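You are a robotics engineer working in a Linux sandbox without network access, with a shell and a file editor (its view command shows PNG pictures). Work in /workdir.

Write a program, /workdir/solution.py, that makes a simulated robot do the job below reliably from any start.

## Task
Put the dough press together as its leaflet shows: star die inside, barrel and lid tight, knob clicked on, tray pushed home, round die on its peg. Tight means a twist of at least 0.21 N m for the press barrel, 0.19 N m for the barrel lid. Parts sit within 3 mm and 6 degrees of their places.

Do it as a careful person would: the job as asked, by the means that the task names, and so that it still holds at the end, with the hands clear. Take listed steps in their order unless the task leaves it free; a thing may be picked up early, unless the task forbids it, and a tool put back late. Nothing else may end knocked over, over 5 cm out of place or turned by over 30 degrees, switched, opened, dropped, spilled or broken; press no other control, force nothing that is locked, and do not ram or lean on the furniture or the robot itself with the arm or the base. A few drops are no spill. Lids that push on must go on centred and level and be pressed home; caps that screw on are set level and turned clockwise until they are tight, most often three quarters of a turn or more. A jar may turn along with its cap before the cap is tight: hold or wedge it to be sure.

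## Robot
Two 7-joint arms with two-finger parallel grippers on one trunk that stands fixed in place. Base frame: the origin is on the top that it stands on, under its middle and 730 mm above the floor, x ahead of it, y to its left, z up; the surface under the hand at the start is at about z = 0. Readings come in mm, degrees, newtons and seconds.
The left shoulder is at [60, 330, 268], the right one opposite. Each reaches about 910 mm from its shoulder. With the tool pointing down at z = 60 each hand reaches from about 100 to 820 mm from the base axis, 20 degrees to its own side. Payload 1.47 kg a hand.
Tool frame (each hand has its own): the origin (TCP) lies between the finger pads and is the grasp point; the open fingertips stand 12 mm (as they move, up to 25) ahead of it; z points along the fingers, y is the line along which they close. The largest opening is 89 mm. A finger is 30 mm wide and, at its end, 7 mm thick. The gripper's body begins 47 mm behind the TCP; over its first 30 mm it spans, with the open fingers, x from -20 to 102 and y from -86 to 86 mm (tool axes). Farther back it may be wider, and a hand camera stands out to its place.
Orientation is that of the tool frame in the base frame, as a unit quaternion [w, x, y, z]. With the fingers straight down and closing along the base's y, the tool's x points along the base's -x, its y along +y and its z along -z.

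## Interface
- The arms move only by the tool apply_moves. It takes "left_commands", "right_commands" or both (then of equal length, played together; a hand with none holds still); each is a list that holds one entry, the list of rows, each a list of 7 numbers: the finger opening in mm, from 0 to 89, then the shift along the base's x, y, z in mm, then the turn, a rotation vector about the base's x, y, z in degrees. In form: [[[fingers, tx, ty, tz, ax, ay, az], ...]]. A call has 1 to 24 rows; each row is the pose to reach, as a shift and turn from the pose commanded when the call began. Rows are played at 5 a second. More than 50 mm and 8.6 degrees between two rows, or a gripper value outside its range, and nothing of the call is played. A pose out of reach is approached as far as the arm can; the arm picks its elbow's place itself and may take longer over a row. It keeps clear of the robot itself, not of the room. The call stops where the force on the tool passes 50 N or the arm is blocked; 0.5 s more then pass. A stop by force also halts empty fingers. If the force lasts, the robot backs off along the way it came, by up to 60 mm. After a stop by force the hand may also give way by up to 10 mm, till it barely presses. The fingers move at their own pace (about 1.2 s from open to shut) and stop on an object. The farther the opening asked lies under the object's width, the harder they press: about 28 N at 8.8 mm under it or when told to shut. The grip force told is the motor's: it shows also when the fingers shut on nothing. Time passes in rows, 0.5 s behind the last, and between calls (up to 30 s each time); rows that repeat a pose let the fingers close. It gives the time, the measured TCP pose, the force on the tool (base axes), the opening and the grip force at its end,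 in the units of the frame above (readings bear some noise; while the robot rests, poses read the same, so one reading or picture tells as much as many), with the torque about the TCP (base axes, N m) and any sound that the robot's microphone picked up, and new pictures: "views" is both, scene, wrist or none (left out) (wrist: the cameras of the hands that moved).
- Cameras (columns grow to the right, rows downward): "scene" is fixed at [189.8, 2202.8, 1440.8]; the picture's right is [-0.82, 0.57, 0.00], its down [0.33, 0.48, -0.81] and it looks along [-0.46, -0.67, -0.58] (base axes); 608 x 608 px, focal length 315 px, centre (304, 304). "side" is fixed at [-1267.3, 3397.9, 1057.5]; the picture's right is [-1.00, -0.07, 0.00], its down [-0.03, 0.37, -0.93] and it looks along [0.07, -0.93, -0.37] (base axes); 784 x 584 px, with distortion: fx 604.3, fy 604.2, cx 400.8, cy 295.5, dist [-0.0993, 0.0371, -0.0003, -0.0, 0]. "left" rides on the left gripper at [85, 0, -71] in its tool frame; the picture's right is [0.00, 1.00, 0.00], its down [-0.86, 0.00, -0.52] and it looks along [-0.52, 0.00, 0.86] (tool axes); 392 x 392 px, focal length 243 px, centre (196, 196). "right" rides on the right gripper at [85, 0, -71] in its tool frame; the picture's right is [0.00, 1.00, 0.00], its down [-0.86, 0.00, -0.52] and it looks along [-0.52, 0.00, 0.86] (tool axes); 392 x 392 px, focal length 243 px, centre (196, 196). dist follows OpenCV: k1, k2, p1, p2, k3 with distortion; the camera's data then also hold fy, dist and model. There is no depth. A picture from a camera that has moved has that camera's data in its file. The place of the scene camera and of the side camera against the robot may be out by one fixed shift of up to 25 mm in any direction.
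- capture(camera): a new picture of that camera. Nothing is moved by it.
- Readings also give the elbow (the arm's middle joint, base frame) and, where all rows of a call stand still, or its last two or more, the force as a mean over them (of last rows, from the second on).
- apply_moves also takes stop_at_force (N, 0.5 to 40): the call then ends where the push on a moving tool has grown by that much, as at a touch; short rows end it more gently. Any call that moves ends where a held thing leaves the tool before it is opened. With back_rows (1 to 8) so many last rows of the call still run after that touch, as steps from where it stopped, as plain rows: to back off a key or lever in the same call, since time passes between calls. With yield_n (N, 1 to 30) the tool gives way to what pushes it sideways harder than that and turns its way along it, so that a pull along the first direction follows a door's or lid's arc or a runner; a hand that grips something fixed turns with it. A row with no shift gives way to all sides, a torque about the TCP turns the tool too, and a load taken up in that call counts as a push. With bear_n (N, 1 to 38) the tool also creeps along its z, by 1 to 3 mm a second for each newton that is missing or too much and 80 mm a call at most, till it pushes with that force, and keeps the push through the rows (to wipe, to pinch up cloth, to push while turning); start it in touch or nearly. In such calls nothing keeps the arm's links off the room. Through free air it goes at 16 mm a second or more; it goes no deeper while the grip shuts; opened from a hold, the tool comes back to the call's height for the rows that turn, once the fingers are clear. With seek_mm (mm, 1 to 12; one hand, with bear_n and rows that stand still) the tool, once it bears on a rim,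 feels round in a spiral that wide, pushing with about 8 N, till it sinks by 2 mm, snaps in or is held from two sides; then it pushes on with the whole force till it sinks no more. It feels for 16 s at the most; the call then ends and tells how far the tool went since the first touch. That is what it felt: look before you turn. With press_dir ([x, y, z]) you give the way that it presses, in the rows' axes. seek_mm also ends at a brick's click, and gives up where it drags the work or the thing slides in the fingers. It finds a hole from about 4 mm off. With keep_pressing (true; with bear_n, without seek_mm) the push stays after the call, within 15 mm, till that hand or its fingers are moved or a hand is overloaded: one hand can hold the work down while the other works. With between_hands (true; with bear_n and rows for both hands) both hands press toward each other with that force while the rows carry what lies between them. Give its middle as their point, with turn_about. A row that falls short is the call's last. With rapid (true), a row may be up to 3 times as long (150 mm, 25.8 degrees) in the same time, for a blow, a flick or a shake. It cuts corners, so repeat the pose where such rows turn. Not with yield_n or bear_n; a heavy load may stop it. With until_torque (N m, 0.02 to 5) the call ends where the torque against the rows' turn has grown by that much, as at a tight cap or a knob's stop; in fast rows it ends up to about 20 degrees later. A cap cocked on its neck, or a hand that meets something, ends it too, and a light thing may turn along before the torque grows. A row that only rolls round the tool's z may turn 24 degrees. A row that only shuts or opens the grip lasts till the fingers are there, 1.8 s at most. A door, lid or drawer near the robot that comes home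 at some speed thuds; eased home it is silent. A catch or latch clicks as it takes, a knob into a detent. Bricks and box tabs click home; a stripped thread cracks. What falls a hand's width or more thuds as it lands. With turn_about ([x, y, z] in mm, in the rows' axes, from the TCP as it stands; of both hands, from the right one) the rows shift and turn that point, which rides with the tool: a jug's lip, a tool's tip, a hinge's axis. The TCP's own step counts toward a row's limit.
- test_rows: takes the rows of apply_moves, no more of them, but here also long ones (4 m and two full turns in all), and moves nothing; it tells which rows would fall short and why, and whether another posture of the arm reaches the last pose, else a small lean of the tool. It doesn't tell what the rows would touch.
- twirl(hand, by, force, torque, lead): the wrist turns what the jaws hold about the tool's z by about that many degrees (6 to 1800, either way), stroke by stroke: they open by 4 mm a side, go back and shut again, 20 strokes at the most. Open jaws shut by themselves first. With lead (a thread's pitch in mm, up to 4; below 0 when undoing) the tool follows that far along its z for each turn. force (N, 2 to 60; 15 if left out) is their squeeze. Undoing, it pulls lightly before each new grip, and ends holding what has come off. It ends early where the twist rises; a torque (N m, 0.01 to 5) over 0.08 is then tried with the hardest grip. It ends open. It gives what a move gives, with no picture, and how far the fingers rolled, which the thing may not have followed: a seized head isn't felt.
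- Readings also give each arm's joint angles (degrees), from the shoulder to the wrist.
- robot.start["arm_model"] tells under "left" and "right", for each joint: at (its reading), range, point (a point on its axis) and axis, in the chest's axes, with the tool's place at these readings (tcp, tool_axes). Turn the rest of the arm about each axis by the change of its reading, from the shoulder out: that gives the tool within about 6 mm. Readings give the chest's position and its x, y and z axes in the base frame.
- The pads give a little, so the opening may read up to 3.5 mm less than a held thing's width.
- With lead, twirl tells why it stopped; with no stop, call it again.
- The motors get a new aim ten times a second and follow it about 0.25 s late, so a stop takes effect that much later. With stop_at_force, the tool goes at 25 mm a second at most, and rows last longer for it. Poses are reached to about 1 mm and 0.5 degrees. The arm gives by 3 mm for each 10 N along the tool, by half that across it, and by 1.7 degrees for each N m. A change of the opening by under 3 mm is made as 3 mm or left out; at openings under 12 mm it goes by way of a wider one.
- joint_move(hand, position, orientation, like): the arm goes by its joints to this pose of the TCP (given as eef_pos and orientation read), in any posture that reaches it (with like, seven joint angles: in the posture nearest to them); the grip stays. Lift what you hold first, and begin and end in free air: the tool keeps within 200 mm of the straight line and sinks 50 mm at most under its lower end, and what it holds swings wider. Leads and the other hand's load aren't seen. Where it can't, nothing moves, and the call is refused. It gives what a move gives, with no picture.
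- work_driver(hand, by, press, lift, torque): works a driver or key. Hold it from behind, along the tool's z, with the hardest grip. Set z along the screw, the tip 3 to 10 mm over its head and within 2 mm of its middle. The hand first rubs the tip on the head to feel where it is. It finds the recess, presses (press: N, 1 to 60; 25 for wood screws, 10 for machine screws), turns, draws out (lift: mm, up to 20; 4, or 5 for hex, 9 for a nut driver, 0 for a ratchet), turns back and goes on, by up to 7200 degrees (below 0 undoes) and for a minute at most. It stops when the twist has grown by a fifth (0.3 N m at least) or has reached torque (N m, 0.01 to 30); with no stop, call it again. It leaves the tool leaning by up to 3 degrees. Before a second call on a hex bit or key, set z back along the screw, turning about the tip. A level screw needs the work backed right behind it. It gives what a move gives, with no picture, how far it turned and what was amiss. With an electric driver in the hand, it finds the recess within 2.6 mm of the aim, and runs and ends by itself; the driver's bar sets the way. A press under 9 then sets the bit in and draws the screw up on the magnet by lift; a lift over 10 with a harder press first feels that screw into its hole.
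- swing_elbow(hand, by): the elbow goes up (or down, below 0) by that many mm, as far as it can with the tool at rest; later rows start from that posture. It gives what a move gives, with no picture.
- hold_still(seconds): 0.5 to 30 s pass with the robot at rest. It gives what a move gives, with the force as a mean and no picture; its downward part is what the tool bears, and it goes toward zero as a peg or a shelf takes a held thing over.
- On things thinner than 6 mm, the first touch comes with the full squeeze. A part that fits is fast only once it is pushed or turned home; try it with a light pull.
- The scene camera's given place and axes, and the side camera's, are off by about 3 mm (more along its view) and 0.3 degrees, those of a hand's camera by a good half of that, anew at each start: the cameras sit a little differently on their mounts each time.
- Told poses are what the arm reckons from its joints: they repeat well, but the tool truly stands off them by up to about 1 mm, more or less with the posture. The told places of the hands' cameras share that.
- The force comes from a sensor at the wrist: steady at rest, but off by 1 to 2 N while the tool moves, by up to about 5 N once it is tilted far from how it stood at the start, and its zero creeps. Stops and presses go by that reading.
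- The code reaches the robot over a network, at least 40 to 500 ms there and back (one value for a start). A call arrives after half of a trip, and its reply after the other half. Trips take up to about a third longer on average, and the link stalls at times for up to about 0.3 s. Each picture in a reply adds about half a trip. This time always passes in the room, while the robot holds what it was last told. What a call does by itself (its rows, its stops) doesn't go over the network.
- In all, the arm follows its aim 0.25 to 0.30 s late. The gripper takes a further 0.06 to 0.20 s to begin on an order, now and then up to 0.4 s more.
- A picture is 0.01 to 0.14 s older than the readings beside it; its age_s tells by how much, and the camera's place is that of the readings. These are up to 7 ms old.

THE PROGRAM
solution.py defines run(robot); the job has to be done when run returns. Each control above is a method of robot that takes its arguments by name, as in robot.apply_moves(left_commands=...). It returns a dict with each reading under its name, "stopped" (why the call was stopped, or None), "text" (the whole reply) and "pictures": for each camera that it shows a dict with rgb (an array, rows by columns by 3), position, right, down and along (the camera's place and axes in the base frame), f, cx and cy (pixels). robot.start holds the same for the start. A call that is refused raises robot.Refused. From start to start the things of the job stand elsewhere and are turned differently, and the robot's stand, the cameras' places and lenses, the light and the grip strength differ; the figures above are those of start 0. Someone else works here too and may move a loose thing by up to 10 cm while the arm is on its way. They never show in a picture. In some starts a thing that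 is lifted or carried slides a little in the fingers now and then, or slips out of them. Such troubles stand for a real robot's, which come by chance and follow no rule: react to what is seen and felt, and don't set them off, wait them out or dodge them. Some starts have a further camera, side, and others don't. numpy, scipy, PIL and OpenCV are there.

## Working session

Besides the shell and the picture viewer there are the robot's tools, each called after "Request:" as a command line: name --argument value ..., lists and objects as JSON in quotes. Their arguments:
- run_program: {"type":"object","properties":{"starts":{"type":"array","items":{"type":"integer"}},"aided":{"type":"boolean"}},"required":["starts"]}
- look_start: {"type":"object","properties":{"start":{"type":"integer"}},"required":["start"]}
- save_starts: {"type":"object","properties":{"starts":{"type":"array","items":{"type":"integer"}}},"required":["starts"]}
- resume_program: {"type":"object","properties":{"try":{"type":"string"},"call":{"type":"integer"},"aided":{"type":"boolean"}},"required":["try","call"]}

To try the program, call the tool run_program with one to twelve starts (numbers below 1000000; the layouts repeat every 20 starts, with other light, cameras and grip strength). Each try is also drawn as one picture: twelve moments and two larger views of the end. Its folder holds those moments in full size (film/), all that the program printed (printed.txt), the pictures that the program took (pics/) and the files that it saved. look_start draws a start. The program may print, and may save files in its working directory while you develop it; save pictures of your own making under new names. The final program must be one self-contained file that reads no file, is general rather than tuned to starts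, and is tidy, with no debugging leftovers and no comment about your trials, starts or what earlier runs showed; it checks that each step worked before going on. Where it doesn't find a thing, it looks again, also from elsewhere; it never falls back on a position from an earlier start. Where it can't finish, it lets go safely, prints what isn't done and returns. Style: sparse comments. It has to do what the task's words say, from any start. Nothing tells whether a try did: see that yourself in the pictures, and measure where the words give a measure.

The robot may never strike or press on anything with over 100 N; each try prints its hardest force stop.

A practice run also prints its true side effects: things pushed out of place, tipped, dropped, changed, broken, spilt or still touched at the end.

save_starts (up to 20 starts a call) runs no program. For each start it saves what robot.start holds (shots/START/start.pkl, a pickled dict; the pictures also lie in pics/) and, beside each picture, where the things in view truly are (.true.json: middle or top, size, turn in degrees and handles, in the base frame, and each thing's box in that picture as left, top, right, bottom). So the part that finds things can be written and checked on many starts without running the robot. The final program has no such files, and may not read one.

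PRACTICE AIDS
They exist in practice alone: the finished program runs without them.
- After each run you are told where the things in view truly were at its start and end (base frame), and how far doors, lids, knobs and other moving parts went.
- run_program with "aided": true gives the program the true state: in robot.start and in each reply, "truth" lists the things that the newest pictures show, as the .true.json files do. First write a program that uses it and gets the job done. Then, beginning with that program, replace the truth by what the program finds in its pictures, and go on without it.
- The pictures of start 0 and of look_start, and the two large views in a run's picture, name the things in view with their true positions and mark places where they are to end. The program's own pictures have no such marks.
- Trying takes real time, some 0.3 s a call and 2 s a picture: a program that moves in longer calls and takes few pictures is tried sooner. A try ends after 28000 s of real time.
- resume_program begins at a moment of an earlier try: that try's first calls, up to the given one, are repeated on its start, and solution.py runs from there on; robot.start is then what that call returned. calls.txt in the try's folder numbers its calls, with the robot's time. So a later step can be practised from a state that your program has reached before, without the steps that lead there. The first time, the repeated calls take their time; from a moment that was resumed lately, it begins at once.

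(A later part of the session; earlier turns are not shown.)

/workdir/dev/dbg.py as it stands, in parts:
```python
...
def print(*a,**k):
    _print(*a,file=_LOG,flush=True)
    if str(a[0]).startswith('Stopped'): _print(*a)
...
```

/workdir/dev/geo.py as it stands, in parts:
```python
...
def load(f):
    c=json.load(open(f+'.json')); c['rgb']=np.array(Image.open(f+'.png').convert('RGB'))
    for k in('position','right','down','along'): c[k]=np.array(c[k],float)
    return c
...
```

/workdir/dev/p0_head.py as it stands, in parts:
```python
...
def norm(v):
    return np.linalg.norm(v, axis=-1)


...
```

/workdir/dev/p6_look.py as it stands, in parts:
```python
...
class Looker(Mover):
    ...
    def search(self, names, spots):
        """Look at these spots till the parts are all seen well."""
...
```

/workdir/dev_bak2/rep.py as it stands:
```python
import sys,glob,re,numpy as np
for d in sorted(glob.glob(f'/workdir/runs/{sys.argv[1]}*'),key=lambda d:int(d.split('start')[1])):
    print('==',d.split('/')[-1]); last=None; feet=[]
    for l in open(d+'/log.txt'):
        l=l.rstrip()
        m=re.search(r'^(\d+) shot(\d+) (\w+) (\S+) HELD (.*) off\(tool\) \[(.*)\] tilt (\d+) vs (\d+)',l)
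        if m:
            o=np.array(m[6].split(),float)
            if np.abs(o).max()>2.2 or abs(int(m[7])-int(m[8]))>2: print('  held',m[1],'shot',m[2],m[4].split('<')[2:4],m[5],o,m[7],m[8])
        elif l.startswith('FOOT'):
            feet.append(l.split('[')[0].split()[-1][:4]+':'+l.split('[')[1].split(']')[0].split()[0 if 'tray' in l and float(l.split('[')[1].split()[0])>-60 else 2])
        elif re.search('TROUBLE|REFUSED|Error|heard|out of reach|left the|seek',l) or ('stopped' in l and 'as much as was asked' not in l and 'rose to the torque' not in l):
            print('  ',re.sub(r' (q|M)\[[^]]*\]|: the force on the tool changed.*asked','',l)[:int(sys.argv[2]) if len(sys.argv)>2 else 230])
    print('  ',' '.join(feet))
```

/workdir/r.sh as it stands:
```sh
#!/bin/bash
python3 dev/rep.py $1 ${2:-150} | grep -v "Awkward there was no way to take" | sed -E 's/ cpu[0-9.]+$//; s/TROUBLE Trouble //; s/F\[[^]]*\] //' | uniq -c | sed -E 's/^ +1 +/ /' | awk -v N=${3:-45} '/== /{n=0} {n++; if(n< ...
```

```bash
cd /workdir; ./r.sh 026 170 22; grep -n -A32 "TEST fault" runs/026_start42/log.txt | sed -E 's/ q\[[^]]*\]//' | cut -c1-330 | head -60
```

```text
 == 026_start40
 MEETING [ 352.6 -153.3  341.6]
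 TROUBLE TEST set odd catch tray
 TROUBLE TEST setup failed round die there was no way to take the round die
 TROUBLE TEST setup failed star die there was no way to take the star die
 TROUBLE TEST fault press barrel
 the press barrel did not screw down tight
 EXAMINE press barrel [369.3 -70.  133.4] tilt 0 truth ([218.0, -258.0, 27.0], 95)
 TROUBLE TEST fault barrel lid
 291 t752.8 l twirl<screw_on<fit {'by': -900, 'force': 15, 'lead': -3.0} p[370.  -69.4 205.3] tilt0.7 w56.1/27.0 !! fingers rolled: -811.0 | strokes: 6 |
 the barrel lid did not screw down tight
 EXAMINE barrel lid [369.7 -69.3 180.7] tilt 0 truth ([182.0, -82.0, 10.0], 0)
 EXAMINE catch tray [441.  239.1  12. ] tilt 180 truth ([441.0, 240.0, 13.0], 180)
 MEETING [362.   18.8 324.3]
 REFUSED leg<follow<travel<turn_over<straighten it found no way there; nothing moved
 TROUBLE Refusal joint_move was refused: it found no way there; nothing moved
 EXAMINE catch tray [ 441.  -479.6   13. ] tilt 0 truth ([441.0, -480.0, 13.0], 0)
 TEST tray caught
 EXAMINE catch tray [ 439.7 -480.1   13. ] tilt 0 truth ([440.0, -480.0, 13.0], 0)
 (-0.3) (-0.3) (-0.5) (-0.6) (-0.3) (-0.1) (0.4) snap (-0.7) (0.5) push -21.9 True  (-0.4) t 1276.0 cpu 41 calls 588
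 == 026_start42
 MEETING [348.6  35.7 250. ]
 TROUBLE TEST set odd catch tray
 TROUBLE TEST setup failed round die there was no way to take the round die
 TROUBLE TEST setup failed star die there was no way to take the star die
 TROUBLE TEST fault press barrel
 165 t415.3 l twirl<screw_on<fit {'by': -900, 'force': 15, 'lead': -3.0} p[369.9  30.2 173.9] tilt0.6 w45.6/27.5 !! fingers rolled: -811.0 | strokes: 6 |
 the press barrel did not screw down tight
 EXAMINE press barrel [368.6  30.1 133.6] tilt 0 truth ([370.0, 30.0, 133.0], 0)
 198 t472.1 r rise<pick<fetch<lower<screw_on  p[370.6  28.  171.3] tilt0.5 w45.3/27.9 !! stopped in row 3 (right hand): the force on the tool passed its 
 the right hand was stopped in row 3 (right hand): the force on the tool passed its limit at 50 N (the readings are from after the stop)
 200 t476.6 r rise<travel<set_down<recover<fit  p[370.8  27.6 172.6] tilt0.7 w45.3/27.9 !! stopped in row 3 (right hand): the force on the tool passed it
 the right hand was stopped in row 3 (right hand): the force on the tool passed its limit at 50 N (the readings are from after the stop)
 202 t481.1 r rise<travel<set_down<recover<fit  p[370.9  26.8 174. ] tilt1.1 w45.3/28.1 !! stopped in row 3 (right hand): the force on the tool passed it
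 the right hand was stopped in row 3 (right hand): the force on the tool passed its limit at 50 N (the readings are from after the stop)
 204 t485.6 r rise<travel<set_down<recover<fit  p[371.1  26.6 174.7] tilt1.1 w45.3/27.7 !! stopped in row 3 (right hand): the force on the tool passed its l
 the right hand was stopped in row 3 (right hand): the force on the tool passed its limit at 50 N (the readings are from after the stop)
 206 t490.1 r rise<travel<set_down<recover<fit  p[371.3  25.5 178.3] tilt1.5 w45.3/27.8 !! stopped in row 3 (right hand): the force on the tool passed it
 the right hand was stopped in row 3 (right hand): the force on the tool passed its limit at 50 N (the readings are from after the stop)
 208 t494.6 r rise<travel<set_down<recover<fit  p[371.3  23.8 182.9] tilt2.1 w45.3/27.5 !! stopped in row 3 (right hand): the force on the tool passed it
 the right hand was stopped in row 3 (right hand): the force on the tool passed its limit at 50 N (the readings are from after the stop)
 (0.2) (-0.1) t 571.9 cpu 23 calls 254
 == 026_start47
 MEETING [348.6  35.7 250. ]
 TROUBLE TEST set odd catch tray
 TROUBLE TEST setup failed round die there was no way to take the round die
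 TROUBLE TEST setup failed star die there was no way to take the star die
 TROUBLE TEST fault press barrel
 185 t476.0 r twirl<screw_on<fit {'by': -900, 'force': 15, 'lead': -3.0} p[369.7  30.  173.3] tilt0.1 w46.8/25.0 !! fingers rolled: -791.0 | strokes: 6 |
 the press barrel did not screw down tight
 EXAMINE press barrel [370.   30.4 133.6] tilt 0 truth ([370.0, 30.0, 133.0], 0)
 243 t624.6 r rise<pick<fetch<lower<drop_in  p[482.9 127.1 196.1] tilt0.2 w0.0/20.9 !! stopped in row 5 (right hand): the held thing left the tool
 the plunger slipped out of the fingers
 EXAMINE plunger [483.6 128.3  62.5] tilt 0 truth ([484.0, 128.0, 63.0], 0)
 TROUBLE TEST fault barrel lid
 the barrel lid did not screw down tight
 EXAMINE barrel lid [369.4  30.1 179.4] tilt 0 truth ([370.0, 30.0, 182.0], 0)
 359 t954.4 r rise<pick<fetch<lower<screw_on  p[369.1  30.5 197.7] tilt0.6 w56.2/25.9 !! stopped in row 3 (right hand): the force on the tool passed its lim
 the right hand was stopped in row 3 (right hand): the force on the tool passed its limit at 50 N (the readings are from after the stop)
 361 t959.0 r rise<travel<set_down<recover<fit  p[368.4  31.3 205.6] tilt1.1 w56.2/25.7 !! stopped in row 3 (right hand): the force on the tool passed its l
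 the right hand was stopped in row 3 (right hand): the force on the tool passed its limit at 50 N (the readings are from after the stop)
 363 t963.8 r rise<travel<set_down<recover<fit  p[368.   31.6 207.2] tilt2.8 w56.2/26.1 !! stopped in row 3 (right hand): the force on the tool passed its l
 the right hand was stopped in row 3 (right hand): the force on the tool passed its limit at 71 N (the readings are from after the stop)
 (0.0) (-0.1) (-0.1) (0.1) (0.3) t 1118.4 cpu 30 calls 442
 == 026_start53
 MEETING [352.6 -33.3 251.6]
 TROUBLE TEST set odd catch tray
 TROUBLE TEST setup failed round die there was no way to take the round die
 TROUBLE TEST setup failed star die there was no way to take the star die
 held 163 shot 22 ['check_hold', 'fetch'] press barrel [ -0.6   0.1 -25.5] 0 0
 held 168 shot 23 ['check_hold', 'lower'] press barrel [ -0.8   0.  -25.9] 0 0
 TROUBLE TEST fault press barrel
 180 t430.1 l twirl<screw_on<fit {'by': -900, 'force': 15, 'lead': -3.0} p[319.3  80.3 157.2] tilt1.1 w45.6/23.5 !! fingers rolled: -851.0 | strokes: 6 |
 the press barrel did not screw down tight
 184 t437.0 l leg<follow<travel<look_at<hunt  p[310.9  73.1 199.2] tilt2.8 w64.3/0.1 like-err29 !! stopped (left hand): the force on the tool passed its lim
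 the left arm was stopped (left hand): the force on the tool passed its limit at 51 N (the readings are from after the stop)
 187 t442.1 l leg<follow<travel<look_at<hunt  p[311.9  70.4 189.8] tilt1.7 w68.0/1.3 like-err21 !! stopped (left hand): the force on the tool passed its 
 the left arm was stopped (left hand): the force on the tool passed its limit at 50 N (the readings are from after the stop)
 EXAMINE press barrel [319.8  80.1 133.2] tilt 0 truth ([320.0, 80.0, 133.0], 0)
 216 t485.1 l rise<pick<fetch<lower<screw_on  p[320.1  81.  168.3] tilt0.5 w45.2/24.1 !! stopped in row 3 (left hand): the force on the tool passed its l
 the left hand was stopped in row 3 (left hand): the force on the tool passed its limit at 50 N (the readings are from after the stop)
 218 t489.4 l rise<travel<set_down<recover<fit  p[320.4  81.2 171.3] tilt0.7 w45.2/23.9 !! stopped in row 3 (left hand): the force on the tool passed its
 the left hand was stopped in row 3 (left hand): the force on the tool passed its limit at 50 N (the readings are from after the stop)
 220 t493.6 l rise<travel<set_down<recover<fit  p[320.6  81.4 174.4] tilt0.6 w45.2/23.9 !! stopped in row 3 (left hand): the force on the tool passed its
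 the left hand was stopped in row 3 (left hand): the force on the tool passed its limit at 50 N (the readings are from after the stop)
 (0.1) (-0.4) t 524.9 cpu 24 calls 235
168:TROUBLE TEST fault press barrel
169-161 t344.9 l go<screw_on<fit  p[369.4  29.1 209.2] tilt0.1 F[-0.3  0.5 -0.5] M[-0.06, -0.04, -0.01] w33.9/0.1
170-162 t346.5 l grip<screw_on<fit  p[369.3  29.1 209.2] tilt0.1 F[-0.2  0.6 -0.5] M[-0.08, -0.03, -0.01] w60.0/0.0
171-163 t352.1 l touch<screw_on<fit {'stop_at_force': 5.0} p[368.6  29.7 163.9] tilt0.4 F[-0.2  0.2  0.2] M[-0.03, -0.02, 0.0] w60.0/0.0
172-164 t353.4 l touch<screw_on<fit {'stop_at_force': 5.0} p[368.5  29.6 162.1] tilt0.3 F[ 0.1 -0.2  0. ] M[0.04, 0.02, 0.01] w60.0/0.1
173-165 t415.3 l twirl<screw_on<fit {'by': -900, 'force': 15, 'lead': -3.0} p[369.9  30.2 173.9] tilt0.6 F[-0.5 -0.2 -0.6] M[0.04, -0.07, -0.01] w45.6/27.5 !! fingers rolled: -811.0 | strokes: 6 | stopped: it has come off its thread and is still held
174-166 t416.9 l grip<screw_on<fit  p[369.9  30.2 173.7] tilt0.6 F[-0.5  0.   0.1] M[0.02, -0.08, -0.01] w60.0/0.0
175-167 t418.2 l go<conclude<screw_on<fit  p[370.2  30.8 199.3] tilt0.6 F[-0.7  0.2 -0.3] M[-0.02, -0.09, -0.01] w60.0/0.1
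176-TROUBLE Trouble the press barrel did not screw down tight
177-169 t423.4 l leg<follow<travel<look_at<hunt  p[275.2   5.8 321.8] tilt30.3 F[-0.5  0.9  0.4] M[-0.13, -0.03, -0.09] w60.0/0.1 like-err2
178-170 t425.2 l grip<travel<look_at<hunt<locate  p[275.5   5.7 321.7] tilt30.2 F[-0.7  0.9  0.3] M[-0.12, -0.05, -0.09] w88.8/0.0
179-172 shot23 left look_at<hunt<locate<fetch<lower
180-173 t430.2 l leg<follow<travel<look_at<examine  p[321.6  12.6 265.1] tilt13.0 F[-0.3  0.5  0. ] M[-0.07, -0.04, -0.02] w88.8/0.1 like-err0
181-174 t433.3 l leg<follow<travel<look_at<examine  p[372.7  33.9 209. ] tilt0.1 F[-0.5  0.  -0.3] M[0.01, -0.07, -0.01] w88.8/0.0 like-err2
182-176 shot24 left look_at<examine<hunt<locate<fetch
183-177 t438.7 l leg<follow<travel<look_at<examine  p[376.6  15.1 350.7] tilt0.3 F[0.  0.4 0.3] M[-0.06, 0.02, -0.02] w88.8/0.2 like-err6
184-179 shot25 left look_at<examine<hunt<locate<fetch
185-180 t442.7 l leg<follow<travel<look_at<examine  p[389.9  32.5 333.5] tilt0.0 F[-0.3 -0.1  0.1] M[0.04, -0.03, 0.0] w88.8/0.2 like-err1
186-182 shot26 left look_at<examine<hunt<locate<fetch
187-EXAMINE press barrel [368.6  30.1 133.6] tilt 0 truth ([370.0, 30.0, 133.0], 0) cpu1.2
188-CHOOSE press barrel [368.6  30.1 133.6] tilt 0 truth ([370.0, 30.0, 133.0], 0) right n48 cpu0.2
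189-183 t447.2 l leg<follow<park<travel<pick  p[384.1 300.6 427. ] tilt3.6 F[-0.6 -0.3 -0.1] M[0.06, -0.08, -0.01] w88.8/0.0 like-err0
190-184 t449.5 l leg<follow<park<travel<pick  p[211.4 435.5 480.6] tilt0.1 F[-0.5  0.   0.2] M[0.0, -0.06, 0.0] w88.8/0.0 like-err0
191-185 t452.0 r leg<follow<travel<pick<fetch  p[ 392.2 -224.3  407.4] tilt0.2 F[ 0.5 -0.4 -0.2] M[0.05, 0.08, -0.01] w0.0/22.8 like-err0
192-186 t454.4 r leg<follow<travel<pick<fetch  p[369.4  28.8 276.7] tilt0.0 F[ 0.4 -0.5  0. ] M[0.07, 0.06, -0.02] w0.0/22.6 like-err5
193-187 t457.5 r grip<travel<pick<fetch<lower  p[367.9  30.2 276.5] tilt0.0 F[ 0.3 -0.7  0. ] M[0.1, 0.05, -0.01] w58.8/0.1
194-189 shot27 right still_there<pick<fetch<lower<screw_on
195-190 t461.1 r go<pick<fetch<lower<screw_on  p[370.6  29.4 221.1] tilt0.0 F[ 0.5 -0.4 -0.1] M[0.05, 0.08, -0.01] w58.8/0.2
196-192 shot28 right still_there<pick<fetch<lower<screw_on
197-193 t464.2 r go<pick<fetch<lower<screw_on  p[370.3  30.3 216.4] tilt0.0 F[ 0.5 -0.5  0. ] M[0.06, 0.08, -0.01] w58.8/0.0
198-194 t467.3 r touch<close_on<pick<fetch<lower {'stop_at_force': 8} p[370.1  30.2 166.1] tilt0.0 F[ 0.4 -0.5 -0.2] M[0.07, 0.05, -0.01] w58.8/0.1
199-195 t469.1 r grip<close_on<pick<fetch<lower  p[370.3  30.3 166.3] tilt0.0 F[ 1.2 -0.3  0.4] M[0.05, 0.04, -0.01] w46.5/28.4
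200-197 shot29 right pick<fetch<lower<screw_on<fit
```

```bash
cd /workdir; grep -n -E "CHOOSE|SLIDE|FOOT|HELD|pick<fetch<lower<screw_on|lower<screw_on<fit" runs/026_start53/log.txt | sed -E 's/ q\[[^]]*\]//; s/ M\[[^]]*\]//' | cut -c1-200 | sed -n 8,42p; echo; grep -n -A14 "REFUSED" runs/026_start40/log.txt | sed -E 's/ M\[[^]]*\]//;s/ F\[[^]]*\]//' | cut -c1-170
```

```text
111:110 shot15 right check_hold<lower<drop_in<fit HELD star die off(tool) [0.3 0.  0. ] tilt 0 vs 0
112:SLIDE -0.5436639309209036
113:FOOT star die [ 0.1  0.5 84. ] cpu0.0
123:CHOOSE press barrel [ 360.9 -286.3   26.8] tilt 95 truth ([361.0, -287.0, 27.0], 95) left n120 cpu0.6
139:SLIDE -0.9930823601140291
151:CHOOSE press barrel [440.  400.   52.5] tilt 0 truth ([440.0, 400.0, 79.0], 0) left n48 cpu0.4
155:149 shot19 left still_there<pick<fetch<lower<screw_on
156:150 t258.2 l go<pick<fetch<lower<screw_on  p[439.7 400.1 140. ] tilt0.1 F[0.4 0.  0.2] w58.1/0.1
157:152 shot20 left still_there<pick<fetch<lower<screw_on
158:153 t261.0 l go<pick<fetch<lower<screw_on  p[439.9 400.  135.1] tilt0.2 F[0.2 0.  0.3] w58.1/0.0
161:157 shot21 left pick<fetch<lower<screw_on<fit
162:SLIDE None
163:158 t269.0 l rise<pick<fetch<lower<screw_on  p[439.9 400.  165.3] tilt0.1 F[ 0.5  0.3 -0.4] w46.2/23.8
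168:163 shot22 left check_hold<fetch<lower<screw_on<fit HELD press barrel off(tool) [ -0.6   0.1 -25.5] tilt 0 vs 0
169:164 t276.3 l go<lower<screw_on<fit  p[320.2  79.8 199.5] tilt0.0 F[ 0.2  0.  -0.6] w46.2/23.8
170:FOOT press barrel [  0.3   0.6 114.5] cpu0.0
171:165 t281.8 l touch<lower<screw_on<fit {'stop_at_force': 5.0} p[319.8  79.3 153.5] tilt0.1 F[ 0.5 -0.3 -0.1] w46.2/23.8
172:166 t283.4 l touch<lower<screw_on<fit {'stop_at_force': 5.0} p[320.2  79.1 147.5] tilt0.1 F[ 0.4  0.  -0.3] w46.2/23.0
173:168 shot23 left check_hold<lower<screw_on<fit HELD press barrel off(tool) [ -0.8   0.  -25.9] tilt 0 vs 0
174:FOOT press barrel [ 0.3 -0.1 62.6] cpu0.0
209:CHOOSE press barrel [319.8  80.1 133.2] tilt 0 truth ([320.0, 80.0, 133.0], 0) left n48 cpu0.3
212:207 shot28 left still_there<pick<fetch<lower<screw_on
213:208 t474.7 l go<pick<fetch<lower<screw_on  p[320.1  80.2 220.7] tilt0.2 F[0.4 0.1 0.3] w58.8/0.1
214:210 shot29 left still_there<pick<fetch<lower<screw_on
215:211 t477.6 l go<pick<fetch<lower<screw_on  p[320.2  79.8 215.7] tilt0.2 F[ 0.2 -0.3  0.4] w58.8/0.0
218:215 shot30 left pick<fetch<lower<screw_on<fit
219:SLIDE -0.34886765475093584
220:216 t485.1 l rise<pick<fetch<lower<screw_on  p[320.1  81.  168.3] tilt0.5 F[ 0.9 -0.4 -0.6] w45.2/24.1 !! stopped in row 3 (left hand): the force on the tool passed its limit at 50 N (the readings

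424:REFUSED leg<follow<travel<turn_over<straighten it found no way there; nothing moved
425-TROUBLE Refusal joint_move was refused: it found no way there; nothing moved
426-413 t1000.3 l leg<leg<follow<travel<turn_over  p[302.2  58.9 194.2] tilt99.9 w56.1/28.1 q[-12, 22, 18, 140, 70, 100, 102] like-err0
427-414 t1001.6 l leg<leg<follow<travel<turn_over  p[395.4  80.  273. ] tilt129.9 w56.1/28.1 q[-24, 33, 25, 141, 93, 117, 100] like-err0
428-415 t1003.1 r grip<turn_over<straighten<fetch<start_tray  p[ 210.9 -435.1  480.9] tilt0.2 w72.0/0.1 q[-35, -45, 0, 110, 0, 115, 58]
429-416 t1004.7 r leg<follow<turn_over<straighten<fetch  p[ 343.8 -257.   428.5] tilt25.9 w72.0/0.0 q[-7, -42, 0, 124, 25, 91, 32] like-err0
430-417 t1006.1 r leg<follow<turn_over<straighten<fetch  p[330.  -61.2 391.7] tilt49.7 w72.0/0.1 q[21, -39, 0, 139, 50, 68, 6] like-err0
431-418 t1007.7 l go<turn_over<straighten<fetch<start_tray  p[394.6  18.2 324. ] tilt129.9 w56.1/27.8 q[-20, 24, 34, 143, 108, 113, 105]
432-419 t1009.0 r go<turn_over<straighten<fetch<start_tray  p[330.  -31.  365.3] tilt49.8 w72.0/0.1 q[23, -36, 4, 141, 55, 61, 4]
433-420 t1011.5 r touch<close_on<turn_over<straighten<fetch {'stop_at_force': 8} p[330.3   0.5 340.2] tilt49.8 w72.0/0.0 q[25, -32, 8, 142, 59, 54, 2]
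434-421 t1013.1 r grip<close_on<turn_over<straighten<fetch  p[330.3   0.  339.9] tilt49.7 w56.1/27.8 q[25, -32, 8, 142, 59, 54, 3]
435-422 t1014.6 l grip<turn_over<straighten<fetch<start_tray  p[394.4  18.7 324. ] tilt129.9 w68.1/0.1 q[-20, 24, 34, 143, 107, 113, 105]
436-423 t1016.2 l go<turn_over<straighten<fetch<start_tray  p[394.8  80.2 272.9] tilt129.9 w68.1/0.0 q[-24, 33, 25, 141, 93, 117, 100]
437-424 t1017.9 r go<turn_over<straighten<fetch<start_tray  p[330.5 -62.  391.7] tilt49.8 w56.1/28.1 q[21, -39, 0, 139, 51, 68, 6]
438-ROUTE 2 cpu0.1
```

```bash
cd /workdir; cat > dev/t_mv.py <<'E'
import pickle,glob,numpy as np,re
for d in sorted(glob.glob('/workdir/runs/0[12]*_start*')):
    if int(d.split('/')[-1][:3]) in (25,26): continue
    try: S=pickle.load(open(d+'/shots.pkl','rb'))
    except Exception: continue
    last={}; touched=set()
    for k,s in enumerate(S):
        if s.get('load'): touched.add(s['load'][0])
        for o in s.get('truth') or []:
            n=o['name']; c=np.array(o['centre'],float)
            if n in last and np.linalg.norm(c-last[n][0])>8 and abs(c[2]-last[n][0][2])<2 and last[n][2]==o['tilt'] and not (s.get('load') and s['load'][0]==n):
                print(d.split('/')[-1],n,'shots',last[n][1],k,(c-last[n][0])[:2],'handled' if n in touched else '',s['tag'][:40],'tcp dist',np.linalg.norm(s['pose'][0][:2]-last[n][0][:2]).round())
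            last[n]=(c,k,o['tilt'])
E
python3 dev/t_mv.py | awk '{split($0,a,"["); print}' | grep -v handled | awk '{ if (1) print }' | python3 -c "
import sys,re,numpy as np
for l in sys.stdin:
    v=np.array(re.search(r'\[(.*?)\]',l)[1].split(),float)
    if np.linalg.norm(v)<105: print(l.strip()[:150])
" | tail -50
```

```text
024_start34 pot lid shots 14 25 [   0. -100.]  still_there<pick<fetch<lower<drop_in tcp dist 422.0
024_start34 dye pot shots 25 25 [  0. 100.]  still_there<pick<fetch<lower<drop_in tcp dist 303.0
024_start34 dye pot shots 25 26 [   0. -100.]  still_there<pick<fetch<lower<drop_in tcp dist 401.0
024_start34 dye pot shots 26 26 [  0. 100.]  still_there<pick<fetch<lower<drop_in tcp dist 302.0
024_start34 dye pot shots 26 27 [   0. -100.]  pick<fetch<lower<drop_in<fit tcp dist 402.0
024_start34 dye pot shots 27 27 [  0. 100.]  pick<fetch<lower<drop_in<fit tcp dist 303.0
024_start34 pot lid shots 27 27 [  0. 100.]  pick<fetch<lower<drop_in<fit tcp dist 329.0
024_start34 dye pot shots 27 30 [   0. -100.]  still_there<pick<fetch<lower<screw_on tcp dist 506.0
024_start34 pot lid shots 27 31 [   0. -100.]  still_there<pick<fetch<lower<screw_on tcp dist 533.0
024_start34 pot lid shots 43 43 [  0. 100.]  still_there<pick<fetch<start_tray<slide_ tcp dist 222.0
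024_start34 dye pot shots 43 43 [  0. 100.]  still_there<pick<fetch<start_tray<slide_ tcp dist 275.0
024_start34 pot lid shots 43 44 [   0. -100.]  still_there<pick<fetch<start_tray<slide_ tcp dist 316.0
024_start34 dye pot shots 43 44 [   0. -100.]  still_there<pick<fetch<start_tray<slide_ tcp dist 356.0
024_start34 pot lid shots 44 44 [  0. 100.]  still_there<pick<fetch<start_tray<slide_ tcp dist 221.0
024_start34 dye pot shots 44 44 [  0. 100.]  still_there<pick<fetch<start_tray<slide_ tcp dist 275.0
024_start34 catch tray shots 44 45 [ 63. -42.]  look_at<search<locate<fetch<start_tray tcp dist 98.0
024_start34 pot lid shots 44 45 [   0. -100.]  look_at<search<locate<fetch<start_tray tcp dist 179.0
024_start34 dye pot shots 44 45 [   0. -100.]  look_at<search<locate<fetch<start_tray tcp dist 216.0
024_start34 pot lid shots 45 45 [  0. 100.]  look_at<search<locate<fetch<start_tray tcp dist 81.0
024_start34 dye pot shots 45 45 [  0. 100.]  look_at<search<locate<fetch<start_tray tcp dist 146.0
024_start34 pot lid shots 45 46 [   0. -100.]  still_there<pick<fetch<start_tray<slide_ tcp dist 356.0
024_start34 dye pot shots 45 46 [   0. -100.]  still_there<pick<fetch<start_tray<slide_ tcp dist 375.0
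024_start34 pot lid shots 46 46 [  0. 100.]  still_there<pick<fetch<start_tray<slide_ tcp dist 256.0
024_start34 dye pot shots 46 46 [  0. 100.]  still_there<pick<fetch<start_tray<slide_ tcp dist 281.0
024_start34 pot lid shots 46 47 [   0. -100.]  still_there<pick<fetch<start_tray<slide_ tcp dist 356.0
024_start34 dye pot shots 46 47 [   0. -100.]  still_there<pick<fetch<start_tray<slide_ tcp dist 375.0
024_start34 pot lid shots 47 47 [  0. 100.]  still_there<pick<fetch<start_tray<slide_ tcp dist 257.0
024_start34 dye pot shots 47 47 [  0. 100.]  still_there<pick<fetch<start_tray<slide_ tcp dist 282.0
024_start34 pot lid shots 47 48 [   0. -100.]  pick<fetch<start_tray<slide_in<fit tcp dist 356.0
024_start34 dye pot shots 47 48 [   0. -100.]  pick<fetch<start_tray<slide_in<fit tcp dist 375.0
024_start34 pot lid shots 48 48 [  0. 100.]  pick<fetch<start_tray<slide_in<fit tcp dist 256.0
024_start34 dye pot shots 48 48 [  0. 100.]  pick<fetch<start_tray<slide_in<fit tcp dist 282.0
024_start35 dye pot shots 8 8 [  0. 100.]  look_at<search<survey tcp dist 124.0
024_start35 pot lid shots 8 8 [  0. 100.]  look_at<search<survey tcp dist 146.0
024_start35 dye pot shots 8 10 [   0. -100.]  still_there<pick<fetch<lower<drop_in tcp dist 305.0
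024_start35 pot lid shots 8 10 [   0. -100.]  still_there<pick<fetch<lower<drop_in tcp dist 344.0
024_start35 dye pot shots 10 10 [  0. 100.]  still_there<pick<fetch<lower<drop_in tcp dist 210.0
024_start35 pot lid shots 10 10 [  0. 100.]  still_there<pick<fetch<lower<drop_in tcp dist 263.0
024_start35 dye pot shots 10 11 [   0. -100.]  still_there<pick<fetch<lower<drop_in tcp dist 305.0
024_start35 pot lid shots 10 11 [   0. -100.]  still_there<pick<fetch<lower<drop_in tcp dist 344.0
024_start35 dye pot shots 11 11 [  0. 100.]  still_there<pick<fetch<lower<drop_in tcp dist 210.0
024_start35 pot lid shots 11 11 [  0. 100.]  still_there<pick<fetch<lower<drop_in tcp dist 263.0
024_start35 dye pot shots 11 12 [   0. -100.]  pick<fetch<lower<drop_in<fit tcp dist 305.0
024_start35 pot lid shots 11 12 [   0. -100.]  pick<fetch<lower<drop_in<fit tcp dist 344.0
024_start35 dye pot shots 12 12 [  0. 100.]  pick<fetch<lower<drop_in<fit tcp dist 210.0
024_start35 pot lid shots 12 12 [  0. 100.]  pick<fetch<lower<drop_in<fit tcp dist 263.0
024_start35 dye pot shots 12 28 [   0. -100.]  still_there<pick<fetch<lower<screw_on tcp dist 463.0
024_start35 pot lid shots 12 28 [   0. -100.]  still_there<pick<fetch<lower<screw_on tcp dist 489.0
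024_start35 pot lid shots 40 40 [  0. 100.]  pick<fetch<start_tray<slide_in<fit tcp dist 346.0
024_start35 dye pot shots 40 40 [  0. 100.]  pick<fetch<start_tray<slide_in<fit tcp dist 351.0
```

```bash
cd /workdir; python3 dev/t_mv.py | grep -E "die|barrel|plunger|knob|tray" | grep -v handled | python3 -c "
import sys,re,numpy as np
for l in sys.stdin:
    v=np.array(re.search(r'\[(.*?)\]',l)[1].split(),float)
    if np.linalg.norm(v)<105: print(l.strip()[:130])
" | tail -40
```

```text
024_start32 pot lid shots 46 46 [  0. 100.]  pick<move<straighten<fetch<start_tray tcp dist 100.0
024_start32 dye pot shots 46 46 [  0. 100.]  pick<move<straighten<fetch<start_tray tcp dist 124.0
024_start32 dye pot shots 46 47 [   0. -100.]  still_there<pick<fetch<start_tray<slide_ tcp dist 335.0
024_start32 pot lid shots 46 47 [   0. -100.]  still_there<pick<fetch<start_tray<slide_ tcp dist 393.0
024_start32 dye pot shots 47 47 [  0. 100.]  still_there<pick<fetch<start_tray<slide_ tcp dist 252.0
024_start32 pot lid shots 47 47 [  0. 100.]  still_there<pick<fetch<start_tray<slide_ tcp dist 325.0
024_start32 dye pot shots 47 48 [   0. -100.]  still_there<pick<fetch<start_tray<slide_ tcp dist 336.0
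024_start32 pot lid shots 47 48 [   0. -100.]  still_there<pick<fetch<start_tray<slide_ tcp dist 394.0
024_start32 dye pot shots 48 48 [  0. 100.]  still_there<pick<fetch<start_tray<slide_ tcp dist 253.0
024_start32 pot lid shots 48 48 [  0. 100.]  still_there<pick<fetch<start_tray<slide_ tcp dist 326.0
024_start32 dye pot shots 48 49 [   0. -100.]  pick<fetch<start_tray<slide_in<fit tcp dist 336.0
024_start32 pot lid shots 48 49 [   0. -100.]  pick<fetch<start_tray<slide_in<fit tcp dist 394.0
024_start32 dye pot shots 49 49 [  0. 100.]  pick<fetch<start_tray<slide_in<fit tcp dist 253.0
024_start32 pot lid shots 49 49 [  0. 100.]  pick<fetch<start_tray<slide_in<fit tcp dist 326.0
024_start33 palm knob shots 35 36 [-62.   6.]  still_there<pick<fetch<lower<click_on tcp dist 1.0
024_start34 pot lid shots 43 43 [  0. 100.]  still_there<pick<fetch<start_tray<slide_ tcp dist 222.0
024_start34 dye pot shots 43 43 [  0. 100.]  still_there<pick<fetch<start_tray<slide_ tcp dist 275.0
024_start34 pot lid shots 43 44 [   0. -100.]  still_there<pick<fetch<start_tray<slide_ tcp dist 316.0
024_start34 dye pot shots 43 44 [   0. -100.]  still_there<pick<fetch<start_tray<slide_ tcp dist 356.0
024_start34 pot lid shots 44 44 [  0. 100.]  still_there<pick<fetch<start_tray<slide_ tcp dist 221.0
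024_start34 dye pot shots 44 44 [  0. 100.]  still_there<pick<fetch<start_tray<slide_ tcp dist 275.0
024_start34 catch tray shots 44 45 [ 63. -42.]  look_at<search<locate<fetch<start_tray tcp dist 98.0
024_start34 pot lid shots 44 45 [   0. -100.]  look_at<search<locate<fetch<start_tray tcp dist 179.0
024_start34 dye pot shots 44 45 [   0. -100.]  look_at<search<locate<fetch<start_tray tcp dist 216.0
024_start34 pot lid shots 45 45 [  0. 100.]  look_at<search<locate<fetch<start_tray tcp dist 81.0
024_start34 dye pot shots 45 45 [  0. 100.]  look_at<search<locate<fetch<start_tray tcp dist 146.0
024_start34 pot lid shots 45 46 [   0. -100.]  still_there<pick<fetch<start_tray<slide_ tcp dist 356.0
024_start34 dye pot shots 45 46 [   0. -100.]  still_there<pick<fetch<start_tray<slide_ tcp dist 375.0
024_start34 pot lid shots 46 46 [  0. 100.]  still_there<pick<fetch<start_tray<slide_ tcp dist 256.0
024_start34 dye pot shots 46 46 [  0. 100.]  still_there<pick<fetch<start_tray<slide_ tcp dist 281.0
024_start34 pot lid shots 46 47 [   0. -100.]  still_there<pick<fetch<start_tray<slide_ tcp dist 356.0
024_start34 dye pot shots 46 47 [   0. -100.]  still_there<pick<fetch<start_tray<slide_ tcp dist 375.0
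024_start34 pot lid shots 47 47 [  0. 100.]  still_there<pick<fetch<start_tray<slide_ tcp dist 257.0
024_start34 dye pot shots 47 47 [  0. 100.]  still_there<pick<fetch<start_tray<slide_ tcp dist 282.0
024_start34 pot lid shots 47 48 [   0. -100.]  pick<fetch<start_tray<slide_in<fit tcp dist 356.0
024_start34 dye pot shots 47 48 [   0. -100.]  pick<fetch<start_tray<slide_in<fit tcp dist 375.0
024_start34 pot lid shots 48 48 [  0. 100.]  pick<fetch<start_tray<slide_in<fit tcp dist 256.0
024_start34 dye pot shots 48 48 [  0. 100.]  pick<fetch<start_tray<slide_in<fit tcp dist 282.0
024_start35 pot lid shots 40 40 [  0. 100.]  pick<fetch<start_tray<slide_in<fit tcp dist 346.0
024_start35 dye pot shots 40 40 [  0. 100.]  pick<fetch<start_tray<slide_in<fit tcp dist 351.0
```

```bash
cd /workdir; python3 dev/t_mv.py | grep -E "^[0-9a-z_]+ (star die|round die|press barrel|barrel lid|plunger|palm knob|catch tray) " | grep -v handled | python3 -c "
import sys,re,numpy as np
for l in sys.stdin:
    v=np.array(re.search(r'\[(.*?)\]',l)[1].split(),float)
    if np.linalg.norm(v)<105: print(re.sub(r'\s+',' ',l.strip())[:125])
" | tail -25
```

```text
019_start14 press barrel shots 16 17 [ 60. -36.] still_there<pick<fetch<lower<screw_on tcp dist 1.0
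019_start15 catch tray shots 39 40 [-29. -37.] look_at<search<locate<fetch<start_tray tcp dist 98.0
019_start4 round die shots 42 43 [-76. -51.] still_there<pick<fetch<lower<drop_in tcp dist 1.0
019_start6 star die shots 10 11 [73. 34.] look_at<search<locate<fetch<lower tcp dist 98.0
020_start14 star die shots 13 14 [ 5. 11.] look_at<hunt<locate<fetch<lower tcp dist 12.0
020_start14 round die shots 125 126 [ 3. 13.] look_at<hunt<locate<fetch<lower tcp dist 96.0
020_start15 star die shots 12 13 [ 10. -58.] look_at<hunt<locate<fetch<lower tcp dist 42.0
020_start15 press barrel shots 25 26 [-30. -84.] look_at<hunt<locate<fetch<lower tcp dist 82.0
020_start15 catch tray shots 80 81 [ 12. -17.] look_at<hunt<locate<slide_in<fit tcp dist 131.0
020_start15 round die shots 93 94 [ 1. 81.] look_at<hunt<locate<fetch<lower tcp dist 81.0
020_start3 press barrel shots 36 37 [ 17. -62.] look_at<hunt<locate<fetch<lower tcp dist 25.0
020_start3 press barrel shots 48 49 [-51. -37.] still_there<pick<fetch<lower<screw_on tcp dist 1.0
020_start3 catch tray shots 126 127 [ 5. -7.] look_at<hunt<locate<slide_in<fit tcp dist 121.0
020_start3 round die shots 145 146 [ 57. -30.] look_at<hunt<locate<fetch<lower tcp dist 35.0
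021_start0 barrel lid shots 30 31 [16. 65.] still_there<pick<fetch<lower<screw_on tcp dist 1.0
021_start14 palm knob shots 35 36 [ -1. -90.] look_at<search<locate<fetch<lower tcp dist 96.0
021_start2 star die shots 8 9 [-50. 46.] still_there<pick<fetch<lower<drop_in tcp dist 1.0
024_start23 press barrel shots 16 17 [26. -9.] look_at<hunt<locate<fetch<lower tcp dist 22.0
024_start23 round die shots 65 66 [67. 57.] look_at<hunt<locate<fetch<lower tcp dist 94.0
024_start25 press barrel shots 17 18 [ 75. -73.] still_there<pick<move<straighten<fetch tcp dist 93.0
024_start25 round die shots 47 48 [-76. -63.] look_at<search<locate<fetch<lower tcp dist 98.0
024_start30 press barrel shots 23 24 [10. 5.] look_at<hunt<locate<fetch<lower tcp dist 98.0
024_start30 press barrel shots 30 31 [ -6. -58.] look_at<hunt<locate<fetch<lower tcp dist 232.0
024_start33 palm knob shots 35 36 [-62. 6.] still_there<pick<fetch<lower<click_on tcp dist 1.0
024_start34 catch tray shots 44 45 [ 63. -42.] look_at<search<locate<fetch<start_tray tcp dist 98.0
```

```bash
cd /workdir; grep -h -E "twirl|TEST fault" runs/026_start47/log.txt runs/026_start40/log.txt | sed -E 's/ q\[[^]]*\]//; s/ F\[[^]]*\]//; s/twirl<screw_on<fit//; s/.force.: 15, //' | cut -c1-260; sed -n '/TEST fault barrel lid/,$p' runs/026_start47/log.txt | grep -E "EXAMINE|TROUBLE|DRAG" | cut -c1-130 | sed -n 2,30p | uniq
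```

```text
175 t393.0 r  {'by': 1100, 'lead': 3.0, 'torque': 0.35} p[369.7  30.  160.3] tilt0.5 M[0.01, 0.03, -0.02] w68.4/0.0 !! fingers rolled: 703.0 | strokes: 6 | stopped: the twist at the wrist rose to the torque asked for
TROUBLE TEST fault press barrel
185 t476.0 r  {'by': -900, 'lead': -3.0} p[369.7  30.  173.3] tilt0.1 M[0.03, 0.03, -0.02] w46.8/25.0 !! fingers rolled: -791.0 | strokes: 6 | stopped: it has come off its thread and is still held
224 t592.2 r  {'by': 1100, 'lead': 3.0, 'torque': 0.35} p[369.2  30.7 160. ] tilt0.3 M[0.06, 0.04, -0.01] w69.8/0.0 !! fingers rolled: 679.0 | strokes: 6 | stopped: the twist at the wrist rose to the torque asked for
317 t821.1 r  {'by': 1100, 'lead': 3.0, 'torque': 0.35} p[370.2  30.4 191.1] tilt0.6 M[0.04, 0.08, -0.01] w69.5/0.0 !! fingers rolled: 721.0 | strokes: 7 | stopped: the twist at the wrist rose to the torque asked for
TROUBLE TEST fault barrel lid
326 t901.3 r  {'by': -900, 'lead': -3.0} p[369.7  29.8 199. ] tilt0.5 M[0.03, 0.16, -0.01] w69.8/0.0 !! fingers rolled: -701.0 | strokes: 6
165 t311.1 r  {'by': 1100, 'lead': 3.0, 'torque': 0.35} p[370.4 -70.1 161.7] tilt0.8 M[-0.02, -0.05, 0.0] w69.3/0.0 !! fingers rolled: 707.0 | strokes: 6 | stopped: the twist at the wrist rose to the torque asked for
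TROUBLE TEST fault press barrel
174 t400.4 r  {'by': -900, 'lead': -3.0} p[369.4 -70.1 170.7] tilt0.5 M[-0.01, -0.05, 0.01] w69.6/0.1 !! fingers rolled: -761.0 | strokes: 6
213 t513.3 r  {'by': 1100, 'lead': 3.0, 'torque': 0.35} p[370.1 -70.  160.6] tilt0.1 M[0.03, -0.05, 0.0] w69.9/0.1 !! fingers rolled: 703.0 | strokes: 7 | stopped: the twist at the wrist rose to the torque asked for
282 t678.0 l  {'by': 1100, 'lead': 3.0, 'torque': 0.35} p[369.7 -69.8 191.5] tilt0.3 M[0.04, 0.07, 0.0] w69.9/0.0 !! fingers rolled: 709.0 | strokes: 6 | stopped: the twist at the wrist rose to the torque asked for
TROUBLE TEST fault barrel lid
291 t752.8 l  {'by': -900, 'lead': -3.0} p[370.  -69.4 205.3] tilt0.7 M[0.05, 0.06, 0.0] w56.1/27.0 !! fingers rolled: -811.0 | strokes: 6 | stopped: it has come off its thread and is still held
335 t881.1 r  {'by': 1100, 'lead': 3.0, 'torque': 0.35} p[369.4 -69.9 190.1] tilt0.3 M[-0.02, 0.0, 0.0] w69.6/0.0 !! fingers rolled: 703.0 | strokes: 7 | stopped: the twist at the wrist rose to the torque asked for
TROUBLE Trouble the barrel lid did not screw down tight
EXAMINE barrel lid [369.4  30.1 179.4] tilt 0 truth ([370.0, 30.0, 182.0], 0) cpu0.8
TROUBLE Trouble the right hand was stopped in row 3 (right hand): the force on the tool passed its limit at 50 N (the readings are
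TROUBLE Trouble the right hand was stopped in row 3 (right hand): the force on the tool passed its limit at 71 N (the readings are
TROUBLE Trouble the barrel lid slipped out of the fingers
EXAMINE barrel lid [370.8  29.7 184.6] tilt 0 truth ([370.0, 30.0, 182.0], 0) cpu1.1
TROUBLE Trouble the right hand was stopped in row 3 (right hand): the force on the tool passed its limit at 50 N (the readings are
TROUBLE Trouble the right hand was stopped in row 4 (right hand): the force on the tool passed its limit at 50 N (the readings are
TROUBLE Trouble the right hand was stopped in row 3 (right hand): the force on the tool passed its limit at 58 N (the readings are
TROUBLE Trouble the barrel lid slipped out of the fingers
EXAMINE barrel lid [370.4  30.2 181.6] tilt 0 truth ([370.0, 30.0, 182.0], 0) cpu1.0
TROUBLE Trouble the left hand was stopped in row 3 (left hand): the force on the tool passed its limit at 50 N (the readings are f
TROUBLE Trouble the left hand was stopped in row 4 (left hand): the force on the tool passed its limit at 50 N (the readings are f
TROUBLE Trouble the barrel lid slipped out of the fingers
```

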